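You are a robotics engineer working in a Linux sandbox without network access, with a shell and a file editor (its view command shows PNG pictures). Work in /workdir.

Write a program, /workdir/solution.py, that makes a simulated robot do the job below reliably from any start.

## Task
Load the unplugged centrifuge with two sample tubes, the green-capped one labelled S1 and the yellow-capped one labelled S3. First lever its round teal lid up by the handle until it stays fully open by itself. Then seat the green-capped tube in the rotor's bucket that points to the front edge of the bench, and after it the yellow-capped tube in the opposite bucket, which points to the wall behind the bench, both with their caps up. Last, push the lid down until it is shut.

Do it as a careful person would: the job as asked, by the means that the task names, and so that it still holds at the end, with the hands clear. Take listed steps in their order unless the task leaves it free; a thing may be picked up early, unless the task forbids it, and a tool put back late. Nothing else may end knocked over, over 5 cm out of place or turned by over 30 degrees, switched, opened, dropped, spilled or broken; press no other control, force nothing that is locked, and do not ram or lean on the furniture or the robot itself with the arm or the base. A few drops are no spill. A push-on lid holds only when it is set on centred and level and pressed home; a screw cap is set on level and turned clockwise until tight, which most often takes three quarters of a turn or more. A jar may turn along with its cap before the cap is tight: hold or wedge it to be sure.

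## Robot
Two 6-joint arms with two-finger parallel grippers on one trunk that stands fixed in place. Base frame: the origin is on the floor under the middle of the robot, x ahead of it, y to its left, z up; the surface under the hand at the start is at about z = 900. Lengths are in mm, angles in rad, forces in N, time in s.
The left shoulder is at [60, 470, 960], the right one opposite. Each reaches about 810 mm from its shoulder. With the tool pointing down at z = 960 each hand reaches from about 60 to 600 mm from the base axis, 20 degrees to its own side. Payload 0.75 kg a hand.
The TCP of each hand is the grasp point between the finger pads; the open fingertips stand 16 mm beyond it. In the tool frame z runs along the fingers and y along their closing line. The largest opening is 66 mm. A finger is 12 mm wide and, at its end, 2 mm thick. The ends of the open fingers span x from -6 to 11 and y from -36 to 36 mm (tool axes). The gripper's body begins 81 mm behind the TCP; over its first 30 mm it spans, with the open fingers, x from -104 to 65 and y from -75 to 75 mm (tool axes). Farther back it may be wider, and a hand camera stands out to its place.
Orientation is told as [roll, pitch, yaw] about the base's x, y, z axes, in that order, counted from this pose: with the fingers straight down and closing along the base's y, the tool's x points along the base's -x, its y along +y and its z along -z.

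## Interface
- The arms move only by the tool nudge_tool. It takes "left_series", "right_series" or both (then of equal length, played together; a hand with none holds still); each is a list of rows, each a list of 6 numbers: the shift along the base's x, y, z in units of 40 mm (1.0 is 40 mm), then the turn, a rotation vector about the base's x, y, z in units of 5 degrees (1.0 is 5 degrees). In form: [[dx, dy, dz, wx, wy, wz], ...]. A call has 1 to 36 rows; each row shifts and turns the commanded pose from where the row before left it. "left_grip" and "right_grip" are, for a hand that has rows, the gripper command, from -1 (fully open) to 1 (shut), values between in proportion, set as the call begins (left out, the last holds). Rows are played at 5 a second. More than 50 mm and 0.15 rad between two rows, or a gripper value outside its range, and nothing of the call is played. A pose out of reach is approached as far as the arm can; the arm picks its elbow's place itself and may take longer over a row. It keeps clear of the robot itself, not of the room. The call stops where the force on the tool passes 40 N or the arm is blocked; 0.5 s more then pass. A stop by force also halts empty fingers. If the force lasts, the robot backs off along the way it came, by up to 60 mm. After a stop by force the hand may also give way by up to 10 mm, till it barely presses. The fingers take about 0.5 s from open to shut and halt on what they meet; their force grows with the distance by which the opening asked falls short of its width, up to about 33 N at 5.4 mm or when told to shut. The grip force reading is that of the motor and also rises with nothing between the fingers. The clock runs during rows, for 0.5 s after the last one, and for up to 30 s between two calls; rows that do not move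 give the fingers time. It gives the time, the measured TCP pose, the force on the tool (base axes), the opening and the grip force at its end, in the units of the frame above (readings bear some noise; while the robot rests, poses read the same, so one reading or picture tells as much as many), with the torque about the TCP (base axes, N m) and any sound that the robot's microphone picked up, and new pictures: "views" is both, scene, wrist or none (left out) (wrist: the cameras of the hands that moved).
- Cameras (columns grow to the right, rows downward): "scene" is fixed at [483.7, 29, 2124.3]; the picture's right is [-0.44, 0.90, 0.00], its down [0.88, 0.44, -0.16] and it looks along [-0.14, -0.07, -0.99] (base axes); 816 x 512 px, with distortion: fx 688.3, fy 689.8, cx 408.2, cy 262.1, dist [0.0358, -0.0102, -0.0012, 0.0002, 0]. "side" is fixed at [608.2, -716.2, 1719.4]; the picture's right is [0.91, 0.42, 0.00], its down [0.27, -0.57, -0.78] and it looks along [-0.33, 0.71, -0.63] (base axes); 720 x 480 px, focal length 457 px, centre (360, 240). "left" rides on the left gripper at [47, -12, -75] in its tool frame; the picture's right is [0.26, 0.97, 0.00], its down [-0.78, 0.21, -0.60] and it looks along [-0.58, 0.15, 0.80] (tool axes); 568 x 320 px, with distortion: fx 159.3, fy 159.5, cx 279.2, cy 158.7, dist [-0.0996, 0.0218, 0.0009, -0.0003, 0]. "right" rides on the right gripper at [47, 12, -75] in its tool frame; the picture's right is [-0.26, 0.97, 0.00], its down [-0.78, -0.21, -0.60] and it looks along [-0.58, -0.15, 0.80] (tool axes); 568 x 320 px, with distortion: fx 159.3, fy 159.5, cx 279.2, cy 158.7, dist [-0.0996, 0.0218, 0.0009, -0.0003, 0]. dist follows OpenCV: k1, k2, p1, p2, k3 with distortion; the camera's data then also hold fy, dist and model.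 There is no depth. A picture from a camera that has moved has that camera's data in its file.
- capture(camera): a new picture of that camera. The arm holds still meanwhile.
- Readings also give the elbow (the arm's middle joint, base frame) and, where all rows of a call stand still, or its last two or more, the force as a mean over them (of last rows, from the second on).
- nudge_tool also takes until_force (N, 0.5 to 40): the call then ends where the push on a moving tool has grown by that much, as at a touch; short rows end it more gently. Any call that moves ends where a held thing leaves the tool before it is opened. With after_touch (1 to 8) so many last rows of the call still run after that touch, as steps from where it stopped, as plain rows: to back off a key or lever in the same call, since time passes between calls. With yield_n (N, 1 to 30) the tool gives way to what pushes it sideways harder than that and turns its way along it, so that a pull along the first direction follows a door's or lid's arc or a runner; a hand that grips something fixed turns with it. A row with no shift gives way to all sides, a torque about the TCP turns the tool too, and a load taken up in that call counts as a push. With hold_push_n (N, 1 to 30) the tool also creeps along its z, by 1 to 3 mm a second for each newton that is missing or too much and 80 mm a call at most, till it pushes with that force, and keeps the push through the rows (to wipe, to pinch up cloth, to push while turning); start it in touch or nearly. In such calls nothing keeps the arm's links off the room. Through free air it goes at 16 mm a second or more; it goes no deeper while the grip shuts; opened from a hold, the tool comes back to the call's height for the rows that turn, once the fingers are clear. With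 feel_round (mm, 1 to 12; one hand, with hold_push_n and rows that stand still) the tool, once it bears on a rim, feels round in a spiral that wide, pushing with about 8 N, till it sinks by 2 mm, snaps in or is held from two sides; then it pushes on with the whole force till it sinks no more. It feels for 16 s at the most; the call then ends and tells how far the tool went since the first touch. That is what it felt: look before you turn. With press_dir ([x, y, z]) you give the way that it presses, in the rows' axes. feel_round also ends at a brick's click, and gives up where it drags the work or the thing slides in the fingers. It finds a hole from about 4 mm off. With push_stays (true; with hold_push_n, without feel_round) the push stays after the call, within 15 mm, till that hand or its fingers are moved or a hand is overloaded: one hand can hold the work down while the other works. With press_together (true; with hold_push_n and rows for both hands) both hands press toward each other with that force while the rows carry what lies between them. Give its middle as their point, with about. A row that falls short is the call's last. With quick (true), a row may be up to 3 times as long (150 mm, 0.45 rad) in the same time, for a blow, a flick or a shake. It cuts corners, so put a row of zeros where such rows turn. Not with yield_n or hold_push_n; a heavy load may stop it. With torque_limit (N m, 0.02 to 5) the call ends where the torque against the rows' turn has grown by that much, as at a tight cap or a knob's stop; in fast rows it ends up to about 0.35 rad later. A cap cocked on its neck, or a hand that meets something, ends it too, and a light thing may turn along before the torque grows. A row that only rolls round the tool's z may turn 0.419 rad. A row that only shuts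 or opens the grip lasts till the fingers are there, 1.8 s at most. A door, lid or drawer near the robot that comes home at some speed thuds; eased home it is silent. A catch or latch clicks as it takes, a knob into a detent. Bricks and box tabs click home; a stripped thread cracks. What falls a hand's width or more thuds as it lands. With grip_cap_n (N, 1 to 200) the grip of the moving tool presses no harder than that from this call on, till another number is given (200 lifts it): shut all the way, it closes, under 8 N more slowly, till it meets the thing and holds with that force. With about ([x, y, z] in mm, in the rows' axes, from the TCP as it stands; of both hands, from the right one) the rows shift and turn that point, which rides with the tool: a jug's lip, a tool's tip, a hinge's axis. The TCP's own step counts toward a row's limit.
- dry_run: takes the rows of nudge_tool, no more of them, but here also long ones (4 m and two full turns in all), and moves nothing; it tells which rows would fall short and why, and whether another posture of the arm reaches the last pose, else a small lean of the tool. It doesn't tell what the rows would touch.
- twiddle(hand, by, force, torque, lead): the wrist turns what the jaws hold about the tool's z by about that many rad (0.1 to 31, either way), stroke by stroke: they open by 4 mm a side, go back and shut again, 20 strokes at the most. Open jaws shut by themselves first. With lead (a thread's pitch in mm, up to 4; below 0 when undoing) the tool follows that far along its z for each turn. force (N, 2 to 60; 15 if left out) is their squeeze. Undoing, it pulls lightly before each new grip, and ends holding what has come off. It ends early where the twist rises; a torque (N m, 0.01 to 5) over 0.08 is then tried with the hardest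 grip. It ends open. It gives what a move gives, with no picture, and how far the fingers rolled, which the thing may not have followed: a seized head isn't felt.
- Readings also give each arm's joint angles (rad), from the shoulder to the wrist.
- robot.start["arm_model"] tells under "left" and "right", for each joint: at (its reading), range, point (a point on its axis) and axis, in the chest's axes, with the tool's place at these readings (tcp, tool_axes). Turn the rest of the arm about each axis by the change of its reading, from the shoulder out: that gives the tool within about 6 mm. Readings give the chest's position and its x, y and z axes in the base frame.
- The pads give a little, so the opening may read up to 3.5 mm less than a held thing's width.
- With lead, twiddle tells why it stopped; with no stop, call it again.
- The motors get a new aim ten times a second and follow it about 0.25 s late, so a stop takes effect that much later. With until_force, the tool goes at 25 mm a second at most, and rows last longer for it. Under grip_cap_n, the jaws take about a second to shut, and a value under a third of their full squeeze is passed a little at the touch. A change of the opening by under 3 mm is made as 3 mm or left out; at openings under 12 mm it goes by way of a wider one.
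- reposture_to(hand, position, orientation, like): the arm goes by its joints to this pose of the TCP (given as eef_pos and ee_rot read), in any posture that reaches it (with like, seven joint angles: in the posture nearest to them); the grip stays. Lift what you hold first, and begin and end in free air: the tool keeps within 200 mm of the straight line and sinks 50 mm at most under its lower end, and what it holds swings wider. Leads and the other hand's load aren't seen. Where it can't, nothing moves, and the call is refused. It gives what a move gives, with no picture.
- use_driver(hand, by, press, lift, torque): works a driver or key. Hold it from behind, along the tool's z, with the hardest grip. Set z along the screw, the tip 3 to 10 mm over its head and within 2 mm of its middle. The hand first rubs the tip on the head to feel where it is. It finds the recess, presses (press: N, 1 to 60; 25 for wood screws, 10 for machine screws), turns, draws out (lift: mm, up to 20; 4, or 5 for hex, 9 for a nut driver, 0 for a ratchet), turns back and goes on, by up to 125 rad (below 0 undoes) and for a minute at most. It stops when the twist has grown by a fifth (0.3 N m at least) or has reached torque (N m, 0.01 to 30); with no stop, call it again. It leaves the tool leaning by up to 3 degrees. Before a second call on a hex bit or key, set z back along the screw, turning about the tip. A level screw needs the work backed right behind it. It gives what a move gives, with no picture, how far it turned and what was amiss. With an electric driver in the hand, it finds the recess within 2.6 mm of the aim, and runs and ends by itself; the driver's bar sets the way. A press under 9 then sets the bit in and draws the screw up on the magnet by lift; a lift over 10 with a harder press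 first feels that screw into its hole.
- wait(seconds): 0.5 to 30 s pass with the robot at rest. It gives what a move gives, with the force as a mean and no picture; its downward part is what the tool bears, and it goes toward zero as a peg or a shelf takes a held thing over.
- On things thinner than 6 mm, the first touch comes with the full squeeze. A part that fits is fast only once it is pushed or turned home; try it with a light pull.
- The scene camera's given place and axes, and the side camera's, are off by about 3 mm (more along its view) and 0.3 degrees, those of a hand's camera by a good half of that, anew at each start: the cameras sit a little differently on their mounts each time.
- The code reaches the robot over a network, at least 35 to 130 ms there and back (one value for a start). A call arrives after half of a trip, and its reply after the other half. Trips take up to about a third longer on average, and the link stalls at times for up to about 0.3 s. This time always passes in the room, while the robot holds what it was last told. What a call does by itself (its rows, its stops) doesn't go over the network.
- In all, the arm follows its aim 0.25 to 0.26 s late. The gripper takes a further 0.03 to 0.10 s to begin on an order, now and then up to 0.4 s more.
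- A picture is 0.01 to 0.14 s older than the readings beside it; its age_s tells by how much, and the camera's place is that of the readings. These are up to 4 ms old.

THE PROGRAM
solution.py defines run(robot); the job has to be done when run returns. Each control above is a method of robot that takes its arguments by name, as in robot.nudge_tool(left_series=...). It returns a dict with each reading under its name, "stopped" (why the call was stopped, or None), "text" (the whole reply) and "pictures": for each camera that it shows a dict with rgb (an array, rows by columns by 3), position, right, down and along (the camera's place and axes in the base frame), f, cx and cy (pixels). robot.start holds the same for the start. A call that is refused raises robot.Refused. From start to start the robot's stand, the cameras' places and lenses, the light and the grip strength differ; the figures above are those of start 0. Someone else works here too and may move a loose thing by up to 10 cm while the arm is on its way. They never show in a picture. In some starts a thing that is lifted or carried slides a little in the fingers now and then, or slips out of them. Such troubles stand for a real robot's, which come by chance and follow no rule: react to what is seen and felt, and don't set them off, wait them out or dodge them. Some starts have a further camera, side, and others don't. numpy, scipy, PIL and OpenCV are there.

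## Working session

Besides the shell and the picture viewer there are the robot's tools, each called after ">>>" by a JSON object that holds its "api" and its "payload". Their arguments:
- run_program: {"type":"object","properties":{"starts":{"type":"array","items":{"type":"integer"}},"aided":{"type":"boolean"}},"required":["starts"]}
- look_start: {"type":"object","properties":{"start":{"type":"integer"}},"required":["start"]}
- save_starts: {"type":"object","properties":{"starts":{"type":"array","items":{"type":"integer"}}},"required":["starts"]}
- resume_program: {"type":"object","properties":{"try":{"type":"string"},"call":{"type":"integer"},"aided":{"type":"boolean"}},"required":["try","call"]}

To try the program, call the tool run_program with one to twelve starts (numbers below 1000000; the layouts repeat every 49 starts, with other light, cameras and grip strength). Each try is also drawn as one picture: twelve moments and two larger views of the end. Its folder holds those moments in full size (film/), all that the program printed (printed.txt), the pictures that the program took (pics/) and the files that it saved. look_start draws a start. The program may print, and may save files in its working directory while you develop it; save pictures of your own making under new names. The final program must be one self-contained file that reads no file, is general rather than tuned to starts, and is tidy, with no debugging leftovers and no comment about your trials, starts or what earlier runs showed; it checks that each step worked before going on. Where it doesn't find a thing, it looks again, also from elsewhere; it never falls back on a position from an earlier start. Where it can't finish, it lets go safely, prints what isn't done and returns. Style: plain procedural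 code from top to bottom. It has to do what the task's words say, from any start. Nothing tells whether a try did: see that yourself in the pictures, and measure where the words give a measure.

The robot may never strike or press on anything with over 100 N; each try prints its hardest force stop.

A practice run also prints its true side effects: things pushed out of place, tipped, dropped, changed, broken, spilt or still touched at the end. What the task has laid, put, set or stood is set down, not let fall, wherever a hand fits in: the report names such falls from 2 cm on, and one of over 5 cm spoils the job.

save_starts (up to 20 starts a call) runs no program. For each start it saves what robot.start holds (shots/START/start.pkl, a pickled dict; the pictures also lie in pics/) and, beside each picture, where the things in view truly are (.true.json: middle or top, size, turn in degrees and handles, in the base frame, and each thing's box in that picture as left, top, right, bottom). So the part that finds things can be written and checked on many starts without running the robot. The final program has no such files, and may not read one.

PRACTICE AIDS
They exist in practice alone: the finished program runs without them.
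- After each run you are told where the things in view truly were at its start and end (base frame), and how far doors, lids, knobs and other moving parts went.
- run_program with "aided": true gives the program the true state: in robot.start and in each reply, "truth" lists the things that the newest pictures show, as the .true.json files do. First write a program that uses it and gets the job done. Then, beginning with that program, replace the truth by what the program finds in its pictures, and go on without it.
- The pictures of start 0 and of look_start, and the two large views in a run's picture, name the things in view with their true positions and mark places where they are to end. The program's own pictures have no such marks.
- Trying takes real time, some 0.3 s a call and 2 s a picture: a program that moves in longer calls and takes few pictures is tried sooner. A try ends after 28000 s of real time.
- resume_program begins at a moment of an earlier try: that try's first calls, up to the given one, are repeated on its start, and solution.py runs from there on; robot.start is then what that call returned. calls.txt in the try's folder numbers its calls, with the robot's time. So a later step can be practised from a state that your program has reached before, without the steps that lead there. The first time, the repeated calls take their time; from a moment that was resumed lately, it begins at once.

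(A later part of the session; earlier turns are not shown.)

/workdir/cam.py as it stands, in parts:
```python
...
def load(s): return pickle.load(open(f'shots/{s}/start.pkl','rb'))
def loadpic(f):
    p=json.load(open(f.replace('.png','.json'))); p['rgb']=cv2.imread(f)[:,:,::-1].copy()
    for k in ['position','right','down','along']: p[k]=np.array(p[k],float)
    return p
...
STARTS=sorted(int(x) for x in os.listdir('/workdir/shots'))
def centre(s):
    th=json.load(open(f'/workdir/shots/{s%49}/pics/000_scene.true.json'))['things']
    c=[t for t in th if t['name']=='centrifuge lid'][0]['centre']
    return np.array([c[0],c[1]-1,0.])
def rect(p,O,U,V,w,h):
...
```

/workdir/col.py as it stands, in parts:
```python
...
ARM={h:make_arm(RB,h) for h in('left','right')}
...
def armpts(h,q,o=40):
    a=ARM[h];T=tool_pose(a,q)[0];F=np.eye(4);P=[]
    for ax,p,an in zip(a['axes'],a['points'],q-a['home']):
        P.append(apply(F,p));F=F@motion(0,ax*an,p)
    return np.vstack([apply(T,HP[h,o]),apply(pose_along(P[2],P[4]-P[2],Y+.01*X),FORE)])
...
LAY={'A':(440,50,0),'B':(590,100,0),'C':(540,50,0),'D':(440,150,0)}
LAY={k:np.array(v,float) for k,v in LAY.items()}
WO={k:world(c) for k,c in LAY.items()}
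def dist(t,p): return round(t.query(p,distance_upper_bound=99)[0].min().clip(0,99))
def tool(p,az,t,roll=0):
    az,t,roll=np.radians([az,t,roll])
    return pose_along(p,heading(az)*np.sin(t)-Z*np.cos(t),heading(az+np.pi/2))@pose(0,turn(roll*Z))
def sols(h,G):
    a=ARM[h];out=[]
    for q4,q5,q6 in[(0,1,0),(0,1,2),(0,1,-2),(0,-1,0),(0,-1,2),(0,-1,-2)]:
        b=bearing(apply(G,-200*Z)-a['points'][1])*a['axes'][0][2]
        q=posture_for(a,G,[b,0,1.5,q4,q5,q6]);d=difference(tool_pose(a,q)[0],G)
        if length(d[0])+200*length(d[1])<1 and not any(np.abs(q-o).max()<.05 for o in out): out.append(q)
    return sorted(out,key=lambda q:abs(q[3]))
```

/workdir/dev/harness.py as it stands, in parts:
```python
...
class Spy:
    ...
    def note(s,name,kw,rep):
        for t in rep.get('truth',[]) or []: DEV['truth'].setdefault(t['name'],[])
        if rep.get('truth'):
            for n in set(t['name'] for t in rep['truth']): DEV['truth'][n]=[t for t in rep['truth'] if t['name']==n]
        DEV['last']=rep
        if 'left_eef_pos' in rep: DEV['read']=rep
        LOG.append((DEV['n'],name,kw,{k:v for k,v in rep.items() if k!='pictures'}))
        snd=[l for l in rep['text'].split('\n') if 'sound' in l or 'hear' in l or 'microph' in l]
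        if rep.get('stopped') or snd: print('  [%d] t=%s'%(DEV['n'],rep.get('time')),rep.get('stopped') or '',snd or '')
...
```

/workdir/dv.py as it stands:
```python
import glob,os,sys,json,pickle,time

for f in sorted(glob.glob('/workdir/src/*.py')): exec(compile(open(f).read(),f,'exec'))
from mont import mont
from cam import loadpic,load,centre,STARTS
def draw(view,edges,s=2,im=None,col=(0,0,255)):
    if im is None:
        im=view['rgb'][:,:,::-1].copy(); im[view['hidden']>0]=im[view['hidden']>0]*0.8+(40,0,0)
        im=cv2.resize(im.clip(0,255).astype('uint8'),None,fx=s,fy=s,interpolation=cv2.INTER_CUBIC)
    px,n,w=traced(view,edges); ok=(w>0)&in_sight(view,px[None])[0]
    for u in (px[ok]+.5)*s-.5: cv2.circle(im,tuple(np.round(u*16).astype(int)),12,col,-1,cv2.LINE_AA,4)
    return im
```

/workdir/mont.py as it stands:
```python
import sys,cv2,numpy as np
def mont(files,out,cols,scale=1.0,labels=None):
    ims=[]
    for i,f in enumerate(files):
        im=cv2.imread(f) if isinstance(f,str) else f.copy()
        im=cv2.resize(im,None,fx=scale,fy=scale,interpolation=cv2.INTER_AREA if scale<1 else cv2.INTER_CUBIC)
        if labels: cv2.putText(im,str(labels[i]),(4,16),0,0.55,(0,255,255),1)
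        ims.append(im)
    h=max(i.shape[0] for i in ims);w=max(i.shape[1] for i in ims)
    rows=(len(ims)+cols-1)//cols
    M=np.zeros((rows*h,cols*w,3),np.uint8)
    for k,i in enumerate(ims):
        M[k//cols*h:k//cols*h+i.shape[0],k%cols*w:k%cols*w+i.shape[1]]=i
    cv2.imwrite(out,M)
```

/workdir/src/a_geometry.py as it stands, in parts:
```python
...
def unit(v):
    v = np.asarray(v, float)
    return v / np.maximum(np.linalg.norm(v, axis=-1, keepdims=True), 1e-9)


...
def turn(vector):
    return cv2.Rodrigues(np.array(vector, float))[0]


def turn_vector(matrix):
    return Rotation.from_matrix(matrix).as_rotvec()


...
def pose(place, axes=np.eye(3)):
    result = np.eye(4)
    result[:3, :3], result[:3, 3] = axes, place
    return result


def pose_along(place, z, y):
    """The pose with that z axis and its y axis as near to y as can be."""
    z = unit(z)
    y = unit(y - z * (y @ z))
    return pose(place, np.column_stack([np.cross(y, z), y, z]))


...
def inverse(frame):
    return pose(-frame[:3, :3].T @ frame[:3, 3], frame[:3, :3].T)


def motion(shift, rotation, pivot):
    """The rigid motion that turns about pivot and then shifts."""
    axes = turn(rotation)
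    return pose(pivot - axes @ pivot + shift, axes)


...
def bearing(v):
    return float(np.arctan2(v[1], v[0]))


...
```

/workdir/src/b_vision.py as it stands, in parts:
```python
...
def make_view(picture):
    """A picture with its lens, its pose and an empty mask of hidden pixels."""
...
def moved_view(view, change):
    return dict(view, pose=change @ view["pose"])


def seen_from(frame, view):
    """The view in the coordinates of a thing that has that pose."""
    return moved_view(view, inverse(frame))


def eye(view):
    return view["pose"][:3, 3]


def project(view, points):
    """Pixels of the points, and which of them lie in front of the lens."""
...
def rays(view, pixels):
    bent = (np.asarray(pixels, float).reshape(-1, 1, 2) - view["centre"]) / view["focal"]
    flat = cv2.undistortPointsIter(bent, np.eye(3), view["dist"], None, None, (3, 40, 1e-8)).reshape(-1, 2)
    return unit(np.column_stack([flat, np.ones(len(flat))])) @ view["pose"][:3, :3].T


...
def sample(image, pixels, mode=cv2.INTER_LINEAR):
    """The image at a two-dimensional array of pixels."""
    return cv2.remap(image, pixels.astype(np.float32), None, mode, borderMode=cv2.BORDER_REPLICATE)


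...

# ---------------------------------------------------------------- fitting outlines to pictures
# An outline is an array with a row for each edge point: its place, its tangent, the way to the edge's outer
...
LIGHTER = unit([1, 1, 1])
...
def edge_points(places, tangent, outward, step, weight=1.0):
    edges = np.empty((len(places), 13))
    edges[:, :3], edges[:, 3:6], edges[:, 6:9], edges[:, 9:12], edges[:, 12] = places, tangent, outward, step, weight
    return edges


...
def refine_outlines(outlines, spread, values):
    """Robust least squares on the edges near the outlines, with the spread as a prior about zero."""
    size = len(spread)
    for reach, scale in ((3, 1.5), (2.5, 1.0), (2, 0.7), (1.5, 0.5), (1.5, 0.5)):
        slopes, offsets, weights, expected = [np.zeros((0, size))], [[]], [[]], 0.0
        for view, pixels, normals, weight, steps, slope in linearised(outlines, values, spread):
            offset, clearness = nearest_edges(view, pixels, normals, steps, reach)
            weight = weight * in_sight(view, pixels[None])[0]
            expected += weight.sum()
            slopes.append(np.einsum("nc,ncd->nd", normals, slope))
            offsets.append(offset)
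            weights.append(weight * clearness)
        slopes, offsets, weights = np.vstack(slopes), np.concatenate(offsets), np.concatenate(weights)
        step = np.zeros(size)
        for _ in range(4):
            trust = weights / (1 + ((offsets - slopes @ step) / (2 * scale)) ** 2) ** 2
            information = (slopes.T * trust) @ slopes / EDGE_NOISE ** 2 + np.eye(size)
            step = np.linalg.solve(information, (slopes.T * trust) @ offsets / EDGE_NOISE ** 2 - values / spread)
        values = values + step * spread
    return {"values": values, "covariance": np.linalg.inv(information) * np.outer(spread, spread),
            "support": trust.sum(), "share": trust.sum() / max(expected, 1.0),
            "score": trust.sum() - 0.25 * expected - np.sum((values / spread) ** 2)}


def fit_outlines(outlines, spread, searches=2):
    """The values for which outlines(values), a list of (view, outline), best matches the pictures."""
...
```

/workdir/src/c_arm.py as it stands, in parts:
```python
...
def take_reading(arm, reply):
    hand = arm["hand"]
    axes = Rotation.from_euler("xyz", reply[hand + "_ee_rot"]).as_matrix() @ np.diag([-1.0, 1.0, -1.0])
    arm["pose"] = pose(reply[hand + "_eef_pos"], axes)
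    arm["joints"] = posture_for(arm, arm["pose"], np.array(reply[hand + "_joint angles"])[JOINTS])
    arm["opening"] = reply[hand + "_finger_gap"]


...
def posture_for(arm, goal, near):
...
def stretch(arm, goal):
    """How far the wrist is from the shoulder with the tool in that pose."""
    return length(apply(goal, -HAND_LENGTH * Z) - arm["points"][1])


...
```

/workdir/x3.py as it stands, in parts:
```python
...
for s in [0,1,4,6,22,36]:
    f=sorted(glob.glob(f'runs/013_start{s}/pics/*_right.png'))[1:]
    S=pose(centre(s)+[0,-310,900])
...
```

```bash
cd /workdir && cat > x4.py <<'E'
from col import *
def rightpose(L,t,g,sg):
    t,g=np.radians([t,g])
    tube=L@pose_along(9*Z,-(np.sin(t)*X+np.cos(t)*Z),Y)
    held=pose_along(9*Z+44*(np.cos(g)*X-np.sin(g)*Z),np.cos(g)*X-np.sin(g)*Z,Y)
    return tube@pose(0,turn(sg*np.pi/2*Z))@inverse(held),tube
for off,tilt,roll in [((-80,-140,1130),72,50),((-80,-140,1130),72,60),((-80,-165,1110),78,55),((-100,-170,1100),75,55)]:
 print(off,tilt,roll)
 for k,C in LAY.items():
  H=C+off;az=np.degrees(bearing(H-ARM['left']['points'][1]))
  L=tool(H,az,tilt,roll);ql=sols('left',L)
  print(' ',k,'L',round(az),round(stretch(ARM['left'],L)),[q.round(1).tolist() for q in ql][:1],ql and dist(WO[k],armpts('left',ql[0])),ql and dist(WO[k],armpts('left',sols('left',L@pose(-70*Z))[0])))
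  for t,g in[(38,0),(38,22),(55,22)]:
    R,tube=rightpose(L,t,g,0);q=posture_for(ARM['right'],R,[.5,.3,1.4,1.2,.8,.7])
    if ql: print('       ',t,g,round(stretch(ARM['right'],R)),q,'hands',dist(cKDTree(armpts('left',ql[0])),armpts('right',q)),'world',dist(WO[k],armpts('right',q)))
E
python x4.py
```

```text
(-80, -140, 1130) 72 50
  A L -62 502 [[1.1, 0.3, 1.4, -0.0, 0.2, -0.9]] 43 66
        38 0 393 [ 0.5 -0.   1.9  1.5  0.8  0.5] hands 25 world 57
        38 22 400 [ 0.7 -0.1  1.9  0.7  0.5  1.3] hands 19 world 58
        55 22 397 [ 0.6 -0.   1.9  1.4  0.7  0.6] hands 18 world 46
  B L -49 542 [[0.8, 0.5, 1.1, -0.0, 0.3, -0.9]] 44 78
        38 0 578 [0.4 0.7 0.8 1.2 1.2 0.9] hands 25 world 51
        38 22 557 [0.5 0.5 1.  0.8 0.9 1.1] hands 19 world 52
        55 22 574 [0.5 0.7 0.8 1.2 1.1 0.9] hands 18 world 40
  C L -54 549 [[1.0, 0.5, 1.1, -0.0, 0.3, -0.9]] 43 71
        38 0 498 [0.4 0.4 1.4 1.3 1.1 0.6] hands 25 world 54
        38 22 483 [0.5 0.2 1.5 0.9 0.8 1. ] hands 19 world 55
        55 22 495 [0.4 0.3 1.4 1.3 1.  0.7] hands 18 world 42
  D L -57 427 [[1.0, 0.0, 1.8, -0.0, 0.1, -0.9]] 43 68
        38 0 457 [0.7 0.2 1.6 1.4 0.7 0.6] hands 25 world 55
        38 22 465 [0.9 0.1 1.6 0.6 0.5 1.5] hands 19 world 56
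        55 22 463 [0.7 0.2 1.6 1.3 0.6 0.8] hands 18 world 43
(-80, -140, 1130) 72 60
  A L -62 502 [[1.1, 0.3, 1.4, -0.0, 0.2, -1.0]] 49 71
        38 0 372 [ 0.5 -0.   2.   1.7  0.8  0.2] hands 25 world 55
        38 22 374 [ 0.7 -0.2  2.   1.1  0.2  0.9] hands 19 world 55
        55 22 376 [ 0.6 -0.   2.   1.7  0.6  0.2] hands 18 world 44
  B L -49 542 [[0.8, 0.5, 1.1, -0.0, 0.3, -1.0]] 50 79
        38 0 558 [0.4 0.6 1.  1.4 1.1 0.6] hands 25 world 48
        38 22 530 [0.5 0.4 1.2 1.1 0.7 0.8] hands 19 world 49
        55 22 553 [0.5 0.6 1.  1.3 1.  0.6] hands 18 world 38
  C L -54 549 [[1.0, 0.5, 1.1, -0.0, 0.3, -1.0]] 50 74
        38 0 477 [0.4 0.3 1.5 1.5 1.  0.4] hands 25 world 51
        38 22 456 [0.5 0.2 1.6 1.2 0.6 0.7] hands 19 world 52
        55 22 474 [0.4 0.3 1.5 1.5 0.9 0.4] hands 18 world 40
  D L -57 427 [[1.0, 0.0, 1.8, -0.0, 0.1, -1.0]] 50 73
        38 0 437 [0.7 0.2 1.7 1.7 0.7 0.3] hands 25 world 52
        38 22 440 [0.9 0.1 1.7 0.8 0.2 1.2] hands 19 world 53
        55 22 443 [0.8 0.2 1.7 1.7 0.5 0.3] hands 18 world 42
(-80, -165, 1110) 78 55
  A L -63 500 [[1.1, 0.4, 1.4, 0.2, -0.0, -1.2]] 17 32
        38 0 369 [ 0.5 -0.1  2.   1.5  0.8  0.3] hands 25 world 77
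        38 22 370 [ 0.7 -0.2  2.   0.7  0.3  1.2] hands 19 world 76
        55 22 372 [ 0.5 -0.1  2.   1.4  0.6  0.4] hands 18 world 64
  B L -50 539 [[0.9, 0.5, 1.1, -0.0, 0.1, -1.0]] 21 47
        38 0 553 [0.4 0.6 1.  1.3 1.1 0.6] hands 25 world 69
        38 22 524 [0.5 0.4 1.2 0.9 0.8 0.9] hands 19 world 69
        55 22 547 [0.4 0.6 1.1 1.2 1.  0.7] hands 18 world 58
  C L -56 548 [[1.0, 0.6, 1.1, -0.0, 0.1, -1.0]] 18 37
        38 0 474 [0.3 0.3 1.5 1.4 1.  0.4] hands 25 world 73
        38 22 452 [0.5 0.1 1.7 1.  0.6 0.8] hands 19 world 72
        55 22 470 [0.4 0.3 1.6 1.3 0.9 0.5] hands 18 world 61
  D L -58 421 [[1.0, 0.1, 1.8, 0.0, -0.1, -1.0]] 17 34
        38 0 429 [0.7 0.1 1.8 1.5 0.7 0.4] hands 25 world 75
        38 22 433 [0.9 0.1 1.7 0.5 0.3 1.5] hands 19 world 73
        55 22 434 [0.7 0.1 1.7 1.4 0.5 0.5] hands 18 world 62
(-100, -170, 1100) 75 55
  A L -65 498 [[1.1, 0.4, 1.4, -0.0, 0.0, -0.9]] 15 34
        38 0 337 [ 0.5 -0.1  2.2  1.6  0.8  0.2] hands 25 world 80
        38 22 342 [ 0.7 -0.2  2.1  0.9  0.2  1.1] hands 19 world 83
        55 22 341 [ 0.6 -0.1  2.1  1.6  0.6  0.3] hands 18 world 72
  B L -51 533 [[0.9, 0.5, 1.2, -0.0, 0.1, -1.0]] 31 59
        38 0 522 [0.4 0.5 1.3 1.4 1.1 0.5] hands 25 world 72
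        38 22 496 [0.5 0.3 1.4 1.  0.7 0.8] hands 19 world 72
        55 22 518 [0.4 0.5 1.3 1.3 1.  0.6] hands 18 world 60
  C L -57 543 [[1.0, 0.6, 1.1, -0.0, 0.2, -1.0]] 24 47
        38 0 443 [0.3 0.2 1.7 1.5 1.  0.3] hands 25 world 77
        38 22 424 [0.5 0.1 1.8 1.1 0.6 0.7] hands 19 world 77
        55 22 440 [0.4 0.2 1.7 1.4 0.9 0.4] hands 18 world 65
  D L -60 418 [[1.1, 0.1, 1.8, 0.0, -0.1, -1.0]] 20 41
        38 0 398 [0.7 0.1 1.9 1.7 0.6 0.3] hands 25 world 80
        38 22 407 [0.9 0.  1.9 0.5 0.2 1.5] hands 19 world 79
        55 22 405 [0.8 0.1 1.9 1.6 0.5 0.4] hands 18 world 68
```

```bash
cd /workdir && python - <<'E'
import pickle
for s in [0,1,6,36]:
    L=pickle.load(open(f'runs/013_start{s}/log.pkl','rb'));last=None
    print('start',s)
    for n,name,kw,r in L:
        t=[(x['name'][-5:],x['centre'],x.get('yaw'),x.get('tilt')) for x in r.get('truth',[]) if x['name'] in('tube stand',)]
        if t and t!=last: print(' ',n,name,t)
        last=t or last
    print([n for n,name,kw,r in L if name=='capture'])
E
```

```text
start 0
  0 start [('stand', [440.0, -260.0, 915.0], -90.0, 0)]
  10 nudge_tool [('stand', [442.0, -259.0, 915.0], -90.0, 0)]
  11 nudge_tool [('stand', [444.0, -258.0, 915.0], -91.0, 0)]
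  12 nudge_tool [('stand', [445.0, -258.0, 915.0], -91.0, 0)]
  16 nudge_tool [('stand', [447.0, -251.0, 915.0], -91.0, 0)]
  17 nudge_tool [('stand', [446.0, -251.0, 915.0], -91.0, 0)]
  45 nudge_tool [('stand', [447.0, -251.0, 915.0], -91.0, 0)]
  47 nudge_tool [('stand', [453.0, -248.0, 915.0], -93.0, 0)]
  48 nudge_tool [('stand', [449.0, -246.0, 959.0], -92.0, 1)]
  50 nudge_tool [('stand', [406.0, -204.0, 1027.0], -91.0, 2)]
  51 nudge_tool [('stand', [447.0, -245.0, 971.0], -92.0, 1)]
  52 nudge_tool [('stand', [406.0, -204.0, 1028.0], -91.0, 2)]
  53 nudge_tool [('stand', [449.0, -244.0, 971.0], -92.0, 1)]
  54 nudge_tool [('stand', [406.0, -204.0, 1027.0], -91.0, 2)]
  55 nudge_tool [('stand', [449.0, -245.0, 970.0], -92.0, 1)]
  57 nudge_tool [('stand', [477.0, -357.0, 960.0], -126.0, 3)]
  58 nudge_tool [('stand', [489.0, -359.0, 915.0], -127.0, 0)]
  59 nudge_tool [('stand', [493.0, -355.0, 915.0], -126.0, 0)]
  60 nudge_tool [('stand', [492.0, -355.0, 915.0], -127.0, 0)]
[5, 8, 15, 18, 25, 33, 35, 41, 43, 46, 49, 56, 62, 64, 66]
start 1
  1 nudge_tool [('stand', [590.0, -210.0, 915.0], -90.0, 0)]
  12 nudge_tool [('stand', [591.0, -210.0, 915.0], -90.0, 0)]
  15 capture [('stand', [591.0, -210.0, 915.0], -91.0, 0)]
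  16 nudge_tool [('stand', [591.0, -218.0, 915.0], -90.0, 0)]
  17 nudge_tool [('stand', [590.0, -219.0, 915.0], -90.0, 0)]
  49 nudge_tool [('stand', [591.0, -218.0, 915.0], -90.0, 0)]
  51 nudge_tool [('stand', [590.0, -225.0, 915.0], -90.0, 0)]
  52 nudge_tool [('stand', [589.0, -226.0, 915.0], -90.0, 0)]
[4, 8, 15, 18, 25, 31, 33, 40, 43, 50, 53, 60, 66, 68, 70]
start 6
  0 start [('stand', [440.0, -260.0, 915.0], -90.0, 0)]
  13 nudge_tool [('stand', [442.0, -266.0, 915.0], -90.0, 0)]
  14 nudge_tool [('stand', [441.0, -267.0, 915.0], -90.0, 0)]
  42 nudge_tool [('stand', [442.0, -273.0, 915.0], -90.0, 0)]
  43 nudge_tool [('stand', [441.0, -274.0, 915.0], -90.0, 0)]
[6, 9, 12, 15, 22, 28, 30, 35, 38, 41, 44, 51, 57, 59, 61]
start 36
  0 start [('stand', [540.0, -260.0, 915.0], -90.0, 0)]
  15 nudge_tool [('stand', [541.0, -260.0, 915.0], -90.0, 0)]
  17 nudge_tool [('stand', [540.0, -261.0, 915.0], -90.0, 0)]
  20 nudge_tool [('stand', [541.0, -253.0, 915.0], -90.0, 0)]
  21 nudge_tool [('stand', [540.0, -253.0, 915.0], -90.0, 0)]
  49 nudge_tool [('stand', [541.0, -253.0, 915.0], -90.0, 0)]
  50 nudge_tool [('stand', [542.0, -253.0, 915.0], -90.0, 0)]
  51 nudge_tool [('stand', [543.0, -253.0, 915.0], -90.0, 0)]
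  52 nudge_tool [('stand', [544.0, -252.0, 915.0], -90.0, 0)]
  55 nudge_tool [('stand', [544.0, -244.0, 915.0], -90.0, 0)]
  56 nudge_tool [('stand', [543.0, -244.0, 915.0], -90.0, 0)]
[7, 12, 19, 22, 29, 35, 37, 44, 47, 54, 57, 64, 70, 72, 74]
```

View /workdir/runs/013_start0/film.png

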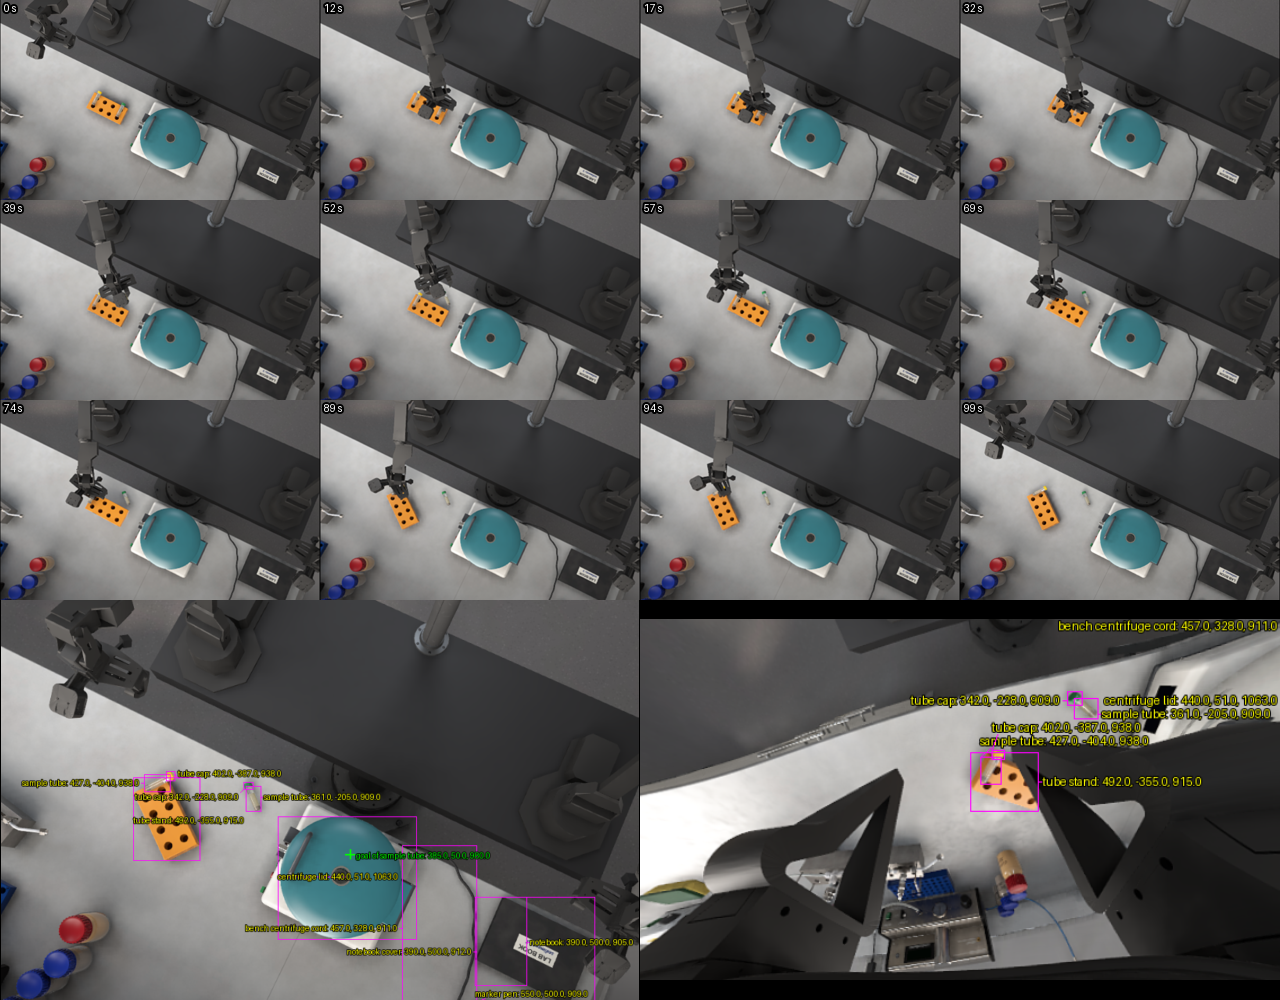

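```bash
cd /workdir && cat > x5.py <<'E'
from dv import *
def toolview(s,h):
    st=load(s);v=make_view(st['pictures'][h])
    T=pose(st[h+'_eef_pos'],Rotation.from_euler('xyz',st[h+'_ee_rot']).as_matrix()@np.diag([-1.,1,-1]))
    return seen_from(T,v),st[h+'_finger_gap']
E0=np.array([[(6,2,17),(19,20,-38)],[(6,0,17),(-6,0,17)],[(-6,0,17),(-22,8,-58)]],float)
OUT=np.array([(1,1,.5),(0,-1,1),(-1,-1,0)],float)
def fo(v,o,E):
    r=[]
    for (a,b),out,n in zip(E,OUT,(12,6,14)):
        for m in([1,1,1],[1,-1,1]):
            r.append(edge_points((np.linspace(a,b,n+2)[1:-1]+o/2*Y)*m,unit(b-a)*m,out*m,LIGHTER))
    return v,np.vstack(r)
if __name__=='__main__':
  ims=[]
  for h in('left','right'):
    V=[toolview(s,h) for s in STARTS]
    print(np.mean([eye(v) for v,o in V],0),np.std([eye(v) for v,o in V],0),np.std([v['focal'] for v,o in V],0),np.std([v['centre'] for v,o in V],0))
    v0=V[0][0];j,i=np.meshgrid(np.arange(568),np.arange(320));R=rays(v0,np.c_[j.ravel(),i.ravel()])
    m=np.median([sample(v['rgb'],project(v,eye(v)+100*R)[0].reshape(320,568,2)) for v,o in V],0)
    ims.append(draw(*fo(dict(v0,rgb=(255*(m/255)**.6).astype('f')),66,E0),4)[330:1200,500:1900])
  mont(ims,'m.png',1)
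E
python x5.py
```

```text
[ 47.1 -12.5 -75.1] [0.4 0.4 0.1] [0. 0.] [0. 0.]
[ 47.1  12.5 -74.7] [0.4 0.4 0.2] [0. 0.] [0. 0.]
```

View /workdir/m.png

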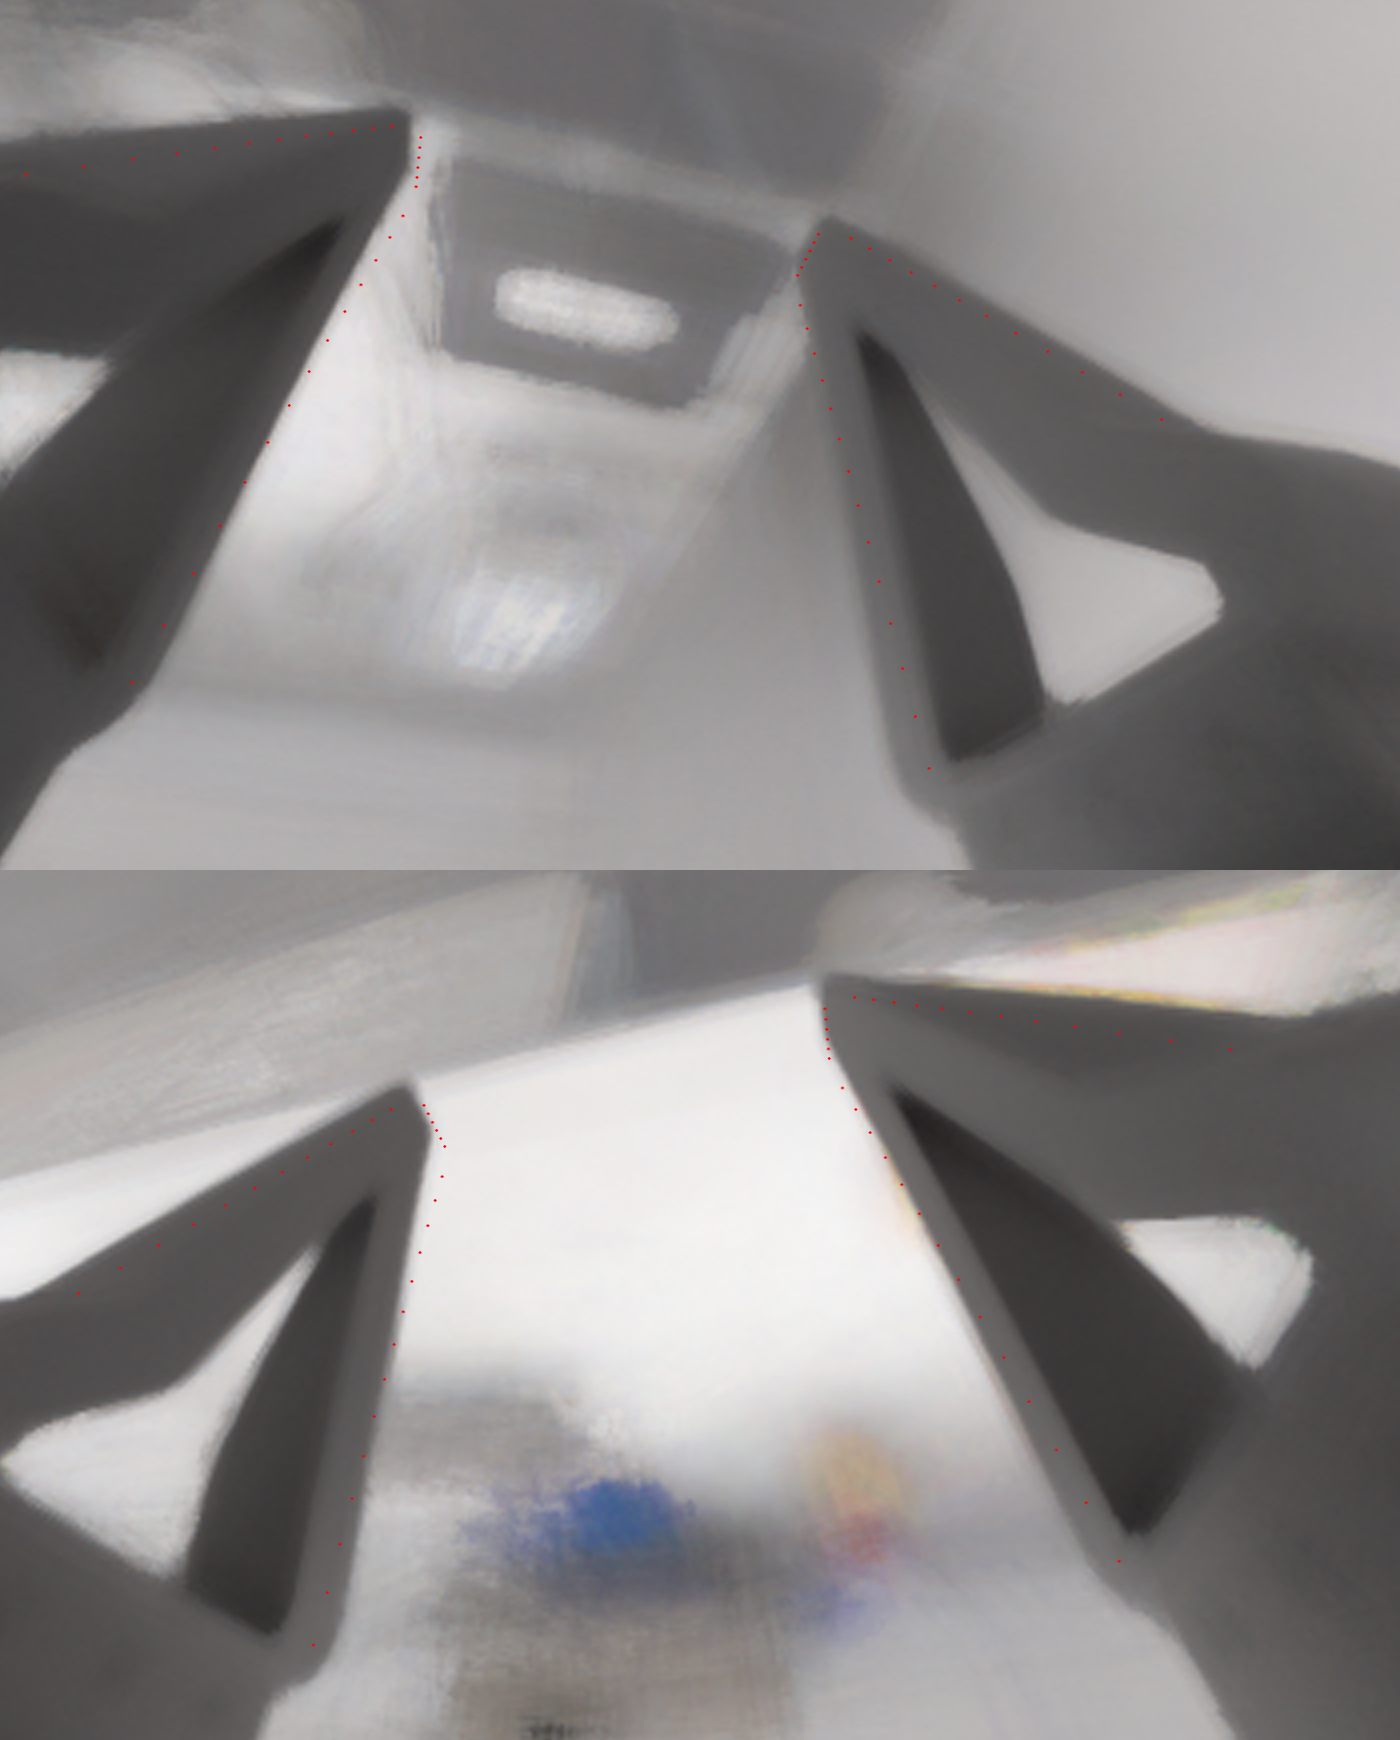

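```bash
cd /workdir && cat > x6.py <<'E'
from x5 import *
np.set_printoptions(precision=2)
D=pickle.load(open('runs/012_start5/D.pkl','rb'))
E=[d for d in D if d[1]=='s0']
print('pose-ik',np.std([d[3] for d in E],0)*1000,'joints',np.std([d[4] for d in E],0)*1000)
P0=np.array([(20,20,-34),(8.5,1,17),(-6,.5,17),(-22,7,-54)],float)
def fo(v,o,P):
    r=[]
    for Q,m in zip(P,([1,1,1],[1,-1,1])):
        for a,b,out,n in zip(Q,Q[1:],OUT,(12,6,14)):
            r.append(edge_points((np.linspace(a,b,n+2)[1:-1]+o/2*Y)*m,unit(b-a)*m,out*m,LIGHTER))
    return v,np.vstack(r)
def PP(x):
    P=np.array([P0,P0]);P[:,:,:2]+=x.reshape(2,4,2);return P
for h in('left','right'):
    V=[toolview(s,h) for s in STARTS]
    M=pose(np.mean([eye(v) for v,o in V],0),Rotation.from_matrix([v['pose'][:3,:3] for v,o in V]).mean().as_matrix())
    print(M.round(4).tolist(),np.std([turn_vector(v['pose'][:3,:3]@M[:3,:3].T) for v,o in V],0)*1000)
    m=dict(V[0][0],pose=M,rgb=np.median([v['rgb'] for v,o in V],0))
    x=np.zeros(16)
    for i in range(3): x=x+fit_outlines(lambda d:[fo(m,66,PP(x+d))],[1.5]*16)['values']
    print(PP(x).round(1).tolist())
    F=[fit_outlines(lambda d:[fo(moved_view(dict(v,pose=M),motion(d[:3],d[3:],M[:3,3])),o,PP(x))],[2]*3+[.003]*3,1) for v,o in V[:40]]
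    A=np.array([f['values'][:3] for f in F]);print(A.mean(0),A.std(0),np.abs(A).max(0),np.sort([f['share'] for f in F])[:8],np.sqrt(np.diag(F[0]['covariance'])))
    print(A[[0,1,4,6,22,36]])
E
python x6.py
```

```text
pose-ik [5.05 2.05 4.   3.78 5.53 3.5 ] joints [4.94 1.99 3.63 3.54 5.34 3.39]
[[0.256, -0.7758, -0.5768, 47.0648], [0.9667, 0.2054, 0.1528, -12.4862], [-0.0001, -0.5967, 0.8025, -75.1044], [0.0, 0.0, 0.0, 1.0]] [1.02 1.13 0.92]
[[[19.5, 19.9, -34.0], [9.0, -1.3, 17.0], [-2.6, -1.2, 17.0], [-23.6, 4.7, -54.0]], [[20.4, 20.1, -34.0], [8.8, 0.5, 17.0], [-3.4, 1.4, 17.0], [-22.5, 5.7, -54.0]]]
[-0.44  0.22  1.46] [1.45 1.25 1.86] [3.03 2.86 7.54] [0.62 0.67 0.68 0.69 0.7  0.7  0.71 0.71] [0.17 0.25 0.39 0.   0.   0.  ]
[[-1.39  0.88  4.02]
 [-0.16 -0.75  1.09]
 [-0.35  0.02  4.76]
 [ 0.61  0.78  0.97]
 [ 1.07  1.04  1.18]
 [-0.27  0.19 -0.02]]
[[-0.2558, -0.7757, -0.5769, 47.0522], [0.9667, -0.2053, -0.1527, 12.4839], [-0.0, -0.5967, 0.8024, -74.6896], [0.0, 0.0, 0.0, 1.0]] [1.23 1.14 1.  ]
[[[20.2, 20.1, -34.0], [10.4, -1.5, 17.0], [-3.5, 0.8, 17.0], [-22.6, 5.5, -54.0]], [[20.1, 20.0, -34.0], [9.3, -0.7, 17.0], [-1.7, 0.8, 17.0], [-23.3, 5.1, -54.0]]]
[-0.06 -0.04  0.63] [1.3  0.87 1.21] [3.16 1.79 3.17] [0.78 0.79 0.81 0.82 0.82 0.82 0.82 0.82] [0.17 0.25 0.32 0.   0.   0.  ]
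[[-0.54 -0.54 -2.01]
 [ 1.93  1.21  0.1 ]
 [-0.35  0.8   1.9 ]
 [ 0.99  0.03 -0.86]
 [-3.16 -1.32  2.4 ]
 [ 0.52  0.73  1.9 ]]
```

```bash
cd /workdir && cat > x6.py <<'E'
from x5 import *
np.set_printoptions(precision=2)
P0=np.array([(20.1,20,-34),(9.4,-.3,17),(-2.8,.5,17),(-23,5.3,-54)],float)
def fo(v,o,Q):
    r=[]
    for m in ([1,1,1],[1,-1,1]):
        for a,b,out,n in zip(Q,Q[1:],OUT,(12,6,14)):
            r.append(edge_points((np.linspace(a,b,n+2)[1:-1]+o/2*Y)*m,unit(b-a)*m,out*m,LIGHTER))
    return v,np.vstack(r)
def PP(x): return P0+x.reshape(4,3)
W=[]
for h in('left','right'):
    V=[toolview(s,h) for s in STARTS]
    M=pose(np.mean([eye(v) for v,o in V],0),Rotation.from_matrix([v['pose'][:3,:3] for v,o in V]).mean().as_matrix())
    W+=[(dict(v,pose=M),66) for v,o in V]
x=np.zeros(12)
cam=lambda v,d:moved_view(v,motion(d[:3],d[3:],eye(v)))
sp=np.array([1.5]*3+[.002]*3)
F=[fit_outlines(lambda d:[fo(cam(v,d),o,PP(x))],sp,1) for v,o in W]
for it in range(5):
    A=np.array([f['values'] for f in F]);m=A.mean(0)
    print(A[:60,:3].mean(0),A[60:,:3].mean(0),A[:60,:3].std(0),A[60:,:3].std(0),np.mean([f['share'] for f in F]))
    x=x+refine_outlines(lambda d:[fo(cam(v,a-m),o,PP(x+d)) for (v,o),a in zip(W,A)],np.full(12,.15),np.zeros(12))['values']
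    print(PP(x).round(1).tolist())
    F=[refine_outlines(lambda d:[fo(cam(v,d),o,PP(x))],sp,a-m) for (v,o),a in zip(W,A)]
for s in [0,1,4,6,22,36]:
    f=sorted(glob.glob(f'runs/013_start{s}/pics/*_right.png'))
    L=pickle.load(open(f'runs/013_start{s}/log.pkl','rb'));g=[66]+[L[i-1][3]['right_finger_gap'] for i,l in enumerate(L) if l[1]=='capture']
    print(s,[(g[k],fit_outlines(lambda d:[fo(cam(dict(make_view(loadpic(f[k])),pose=M),d),g[k],PP(x))],sp,1)['values'][:3].round(1).tolist()) for k in(0,1,3,5)])
E
python x6.py
```

```text
[0.21 0.81 0.58] [-0.14 -0.06  0.58] [1.48 1.2  1.56] [1.3  0.86 1.41] 0.808108660089991
[[19.8, 20.1, -34.0], [9.2, 0.1, 16.8], [-1.8, 0.6, 16.9], [-23.0, 5.0, -54.0]]
[ 0.18  0.79 -0.17] [-0.1  -0.01 -0.31] [1.52 1.21 1.75] [1.31 0.86 1.43] 0.8273150612485002
[[19.8, 20.3, -34.0], [9.1, 0.2, 16.8], [-1.3, 0.5, 16.9], [-23.1, 5.1, -54.0]]
[ 0.23  0.78 -0.33] [-0.06 -0.   -0.45] [1.53 1.21 1.75] [1.31 0.86 1.43] 0.8339308816793218
[[19.7, 20.4, -33.9], [9.1, 0.3, 16.8], [-1.1, 0.4, 16.9], [-23.3, 5.1, -53.9]]
[ 0.23  0.78 -0.35] [-0.06  0.   -0.47] [1.53 1.21 1.75] [1.31 0.86 1.43] 0.8331835804104432
[[19.7, 20.6, -33.9], [9.1, 0.4, 16.9], [-0.9, 0.3, 16.8], [-23.4, 5.2, -53.9]]
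[ 0.23  0.78 -0.35] [-0.06  0.   -0.47] [1.53 1.21 1.75] [1.31 0.86 1.42] 0.8331779662644221
[[19.6, 20.7, -33.8], [9.1, 0.4, 16.9], [-0.8, 0.3, 16.7], [-23.5, 5.2, -53.8]]
0 [(66, [-0.6, -0.5, -2.9]), (66.0, [-0.6, -0.5, -3.0]), (35.9, [-1.1, -0.5, -2.2]), (14.7, [-1.7, -0.8, -1.0])]
1 [(66, [1.8, 1.1, -0.5]), (65.9, [1.9, 1.2, -0.7]), (35.5, [1.3, 1.1, 0.2]), (14.8, [1.1, 0.9, 0.3])]
4 [(66, [-0.5, 0.9, 1.3]), (66.1, [-0.5, 0.9, 1.1]), (36.4, [-0.6, 1.0, 0.8]), (14.8, [-1.0, 0.9, 1.3])]
6 [(66, [0.9, 0.1, -1.6]), (66.0, [1.0, 0.1, -1.7]), (35.9, [0.5, -0.0, -0.9]), (14.7, [0.2, 0.0, -0.5])]
22 [(66, [-3.2, -1.2, 1.1]), (65.9, [-3.3, -1.3, 1.2]), (36.1, [-3.4, -1.1, 0.9]), (14.8, [-3.3, -1.3, 0.3])]
36 [(66, [0.4, 0.7, 1.0]), (66.0, [0.5, 0.8, 0.8]), (36.0, [0.0, 0.7, 1.4]), (14.8, [0.2, 0.7, 0.9])]
```

```bash
cd /workdir && cat > x2.py <<'E'
from dv import *
from cam import rect
ims=[]
for s in [0,14,16,22,36,42,20,7]:
    p=load(s)['pictures']['scene'];C=centre(s)
    ims.append(rect(p,C+[0,0,1062],[0,-.85,0],[-.85,0,0],420,330))
mont(ims,'a.png',4,1)
f=sorted(glob.glob('runs/010_start2/pics/*_left.png'))
mont([f[i] for i in(1,3,5,8,-2,-1)],'b.png',3)
cv2.imwrite('m.png',np.vstack([cv2.imread('a.png'),cv2.imread('b.png')[:,:1680]]))
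E
python x2.py
```

```text
(no output)
```

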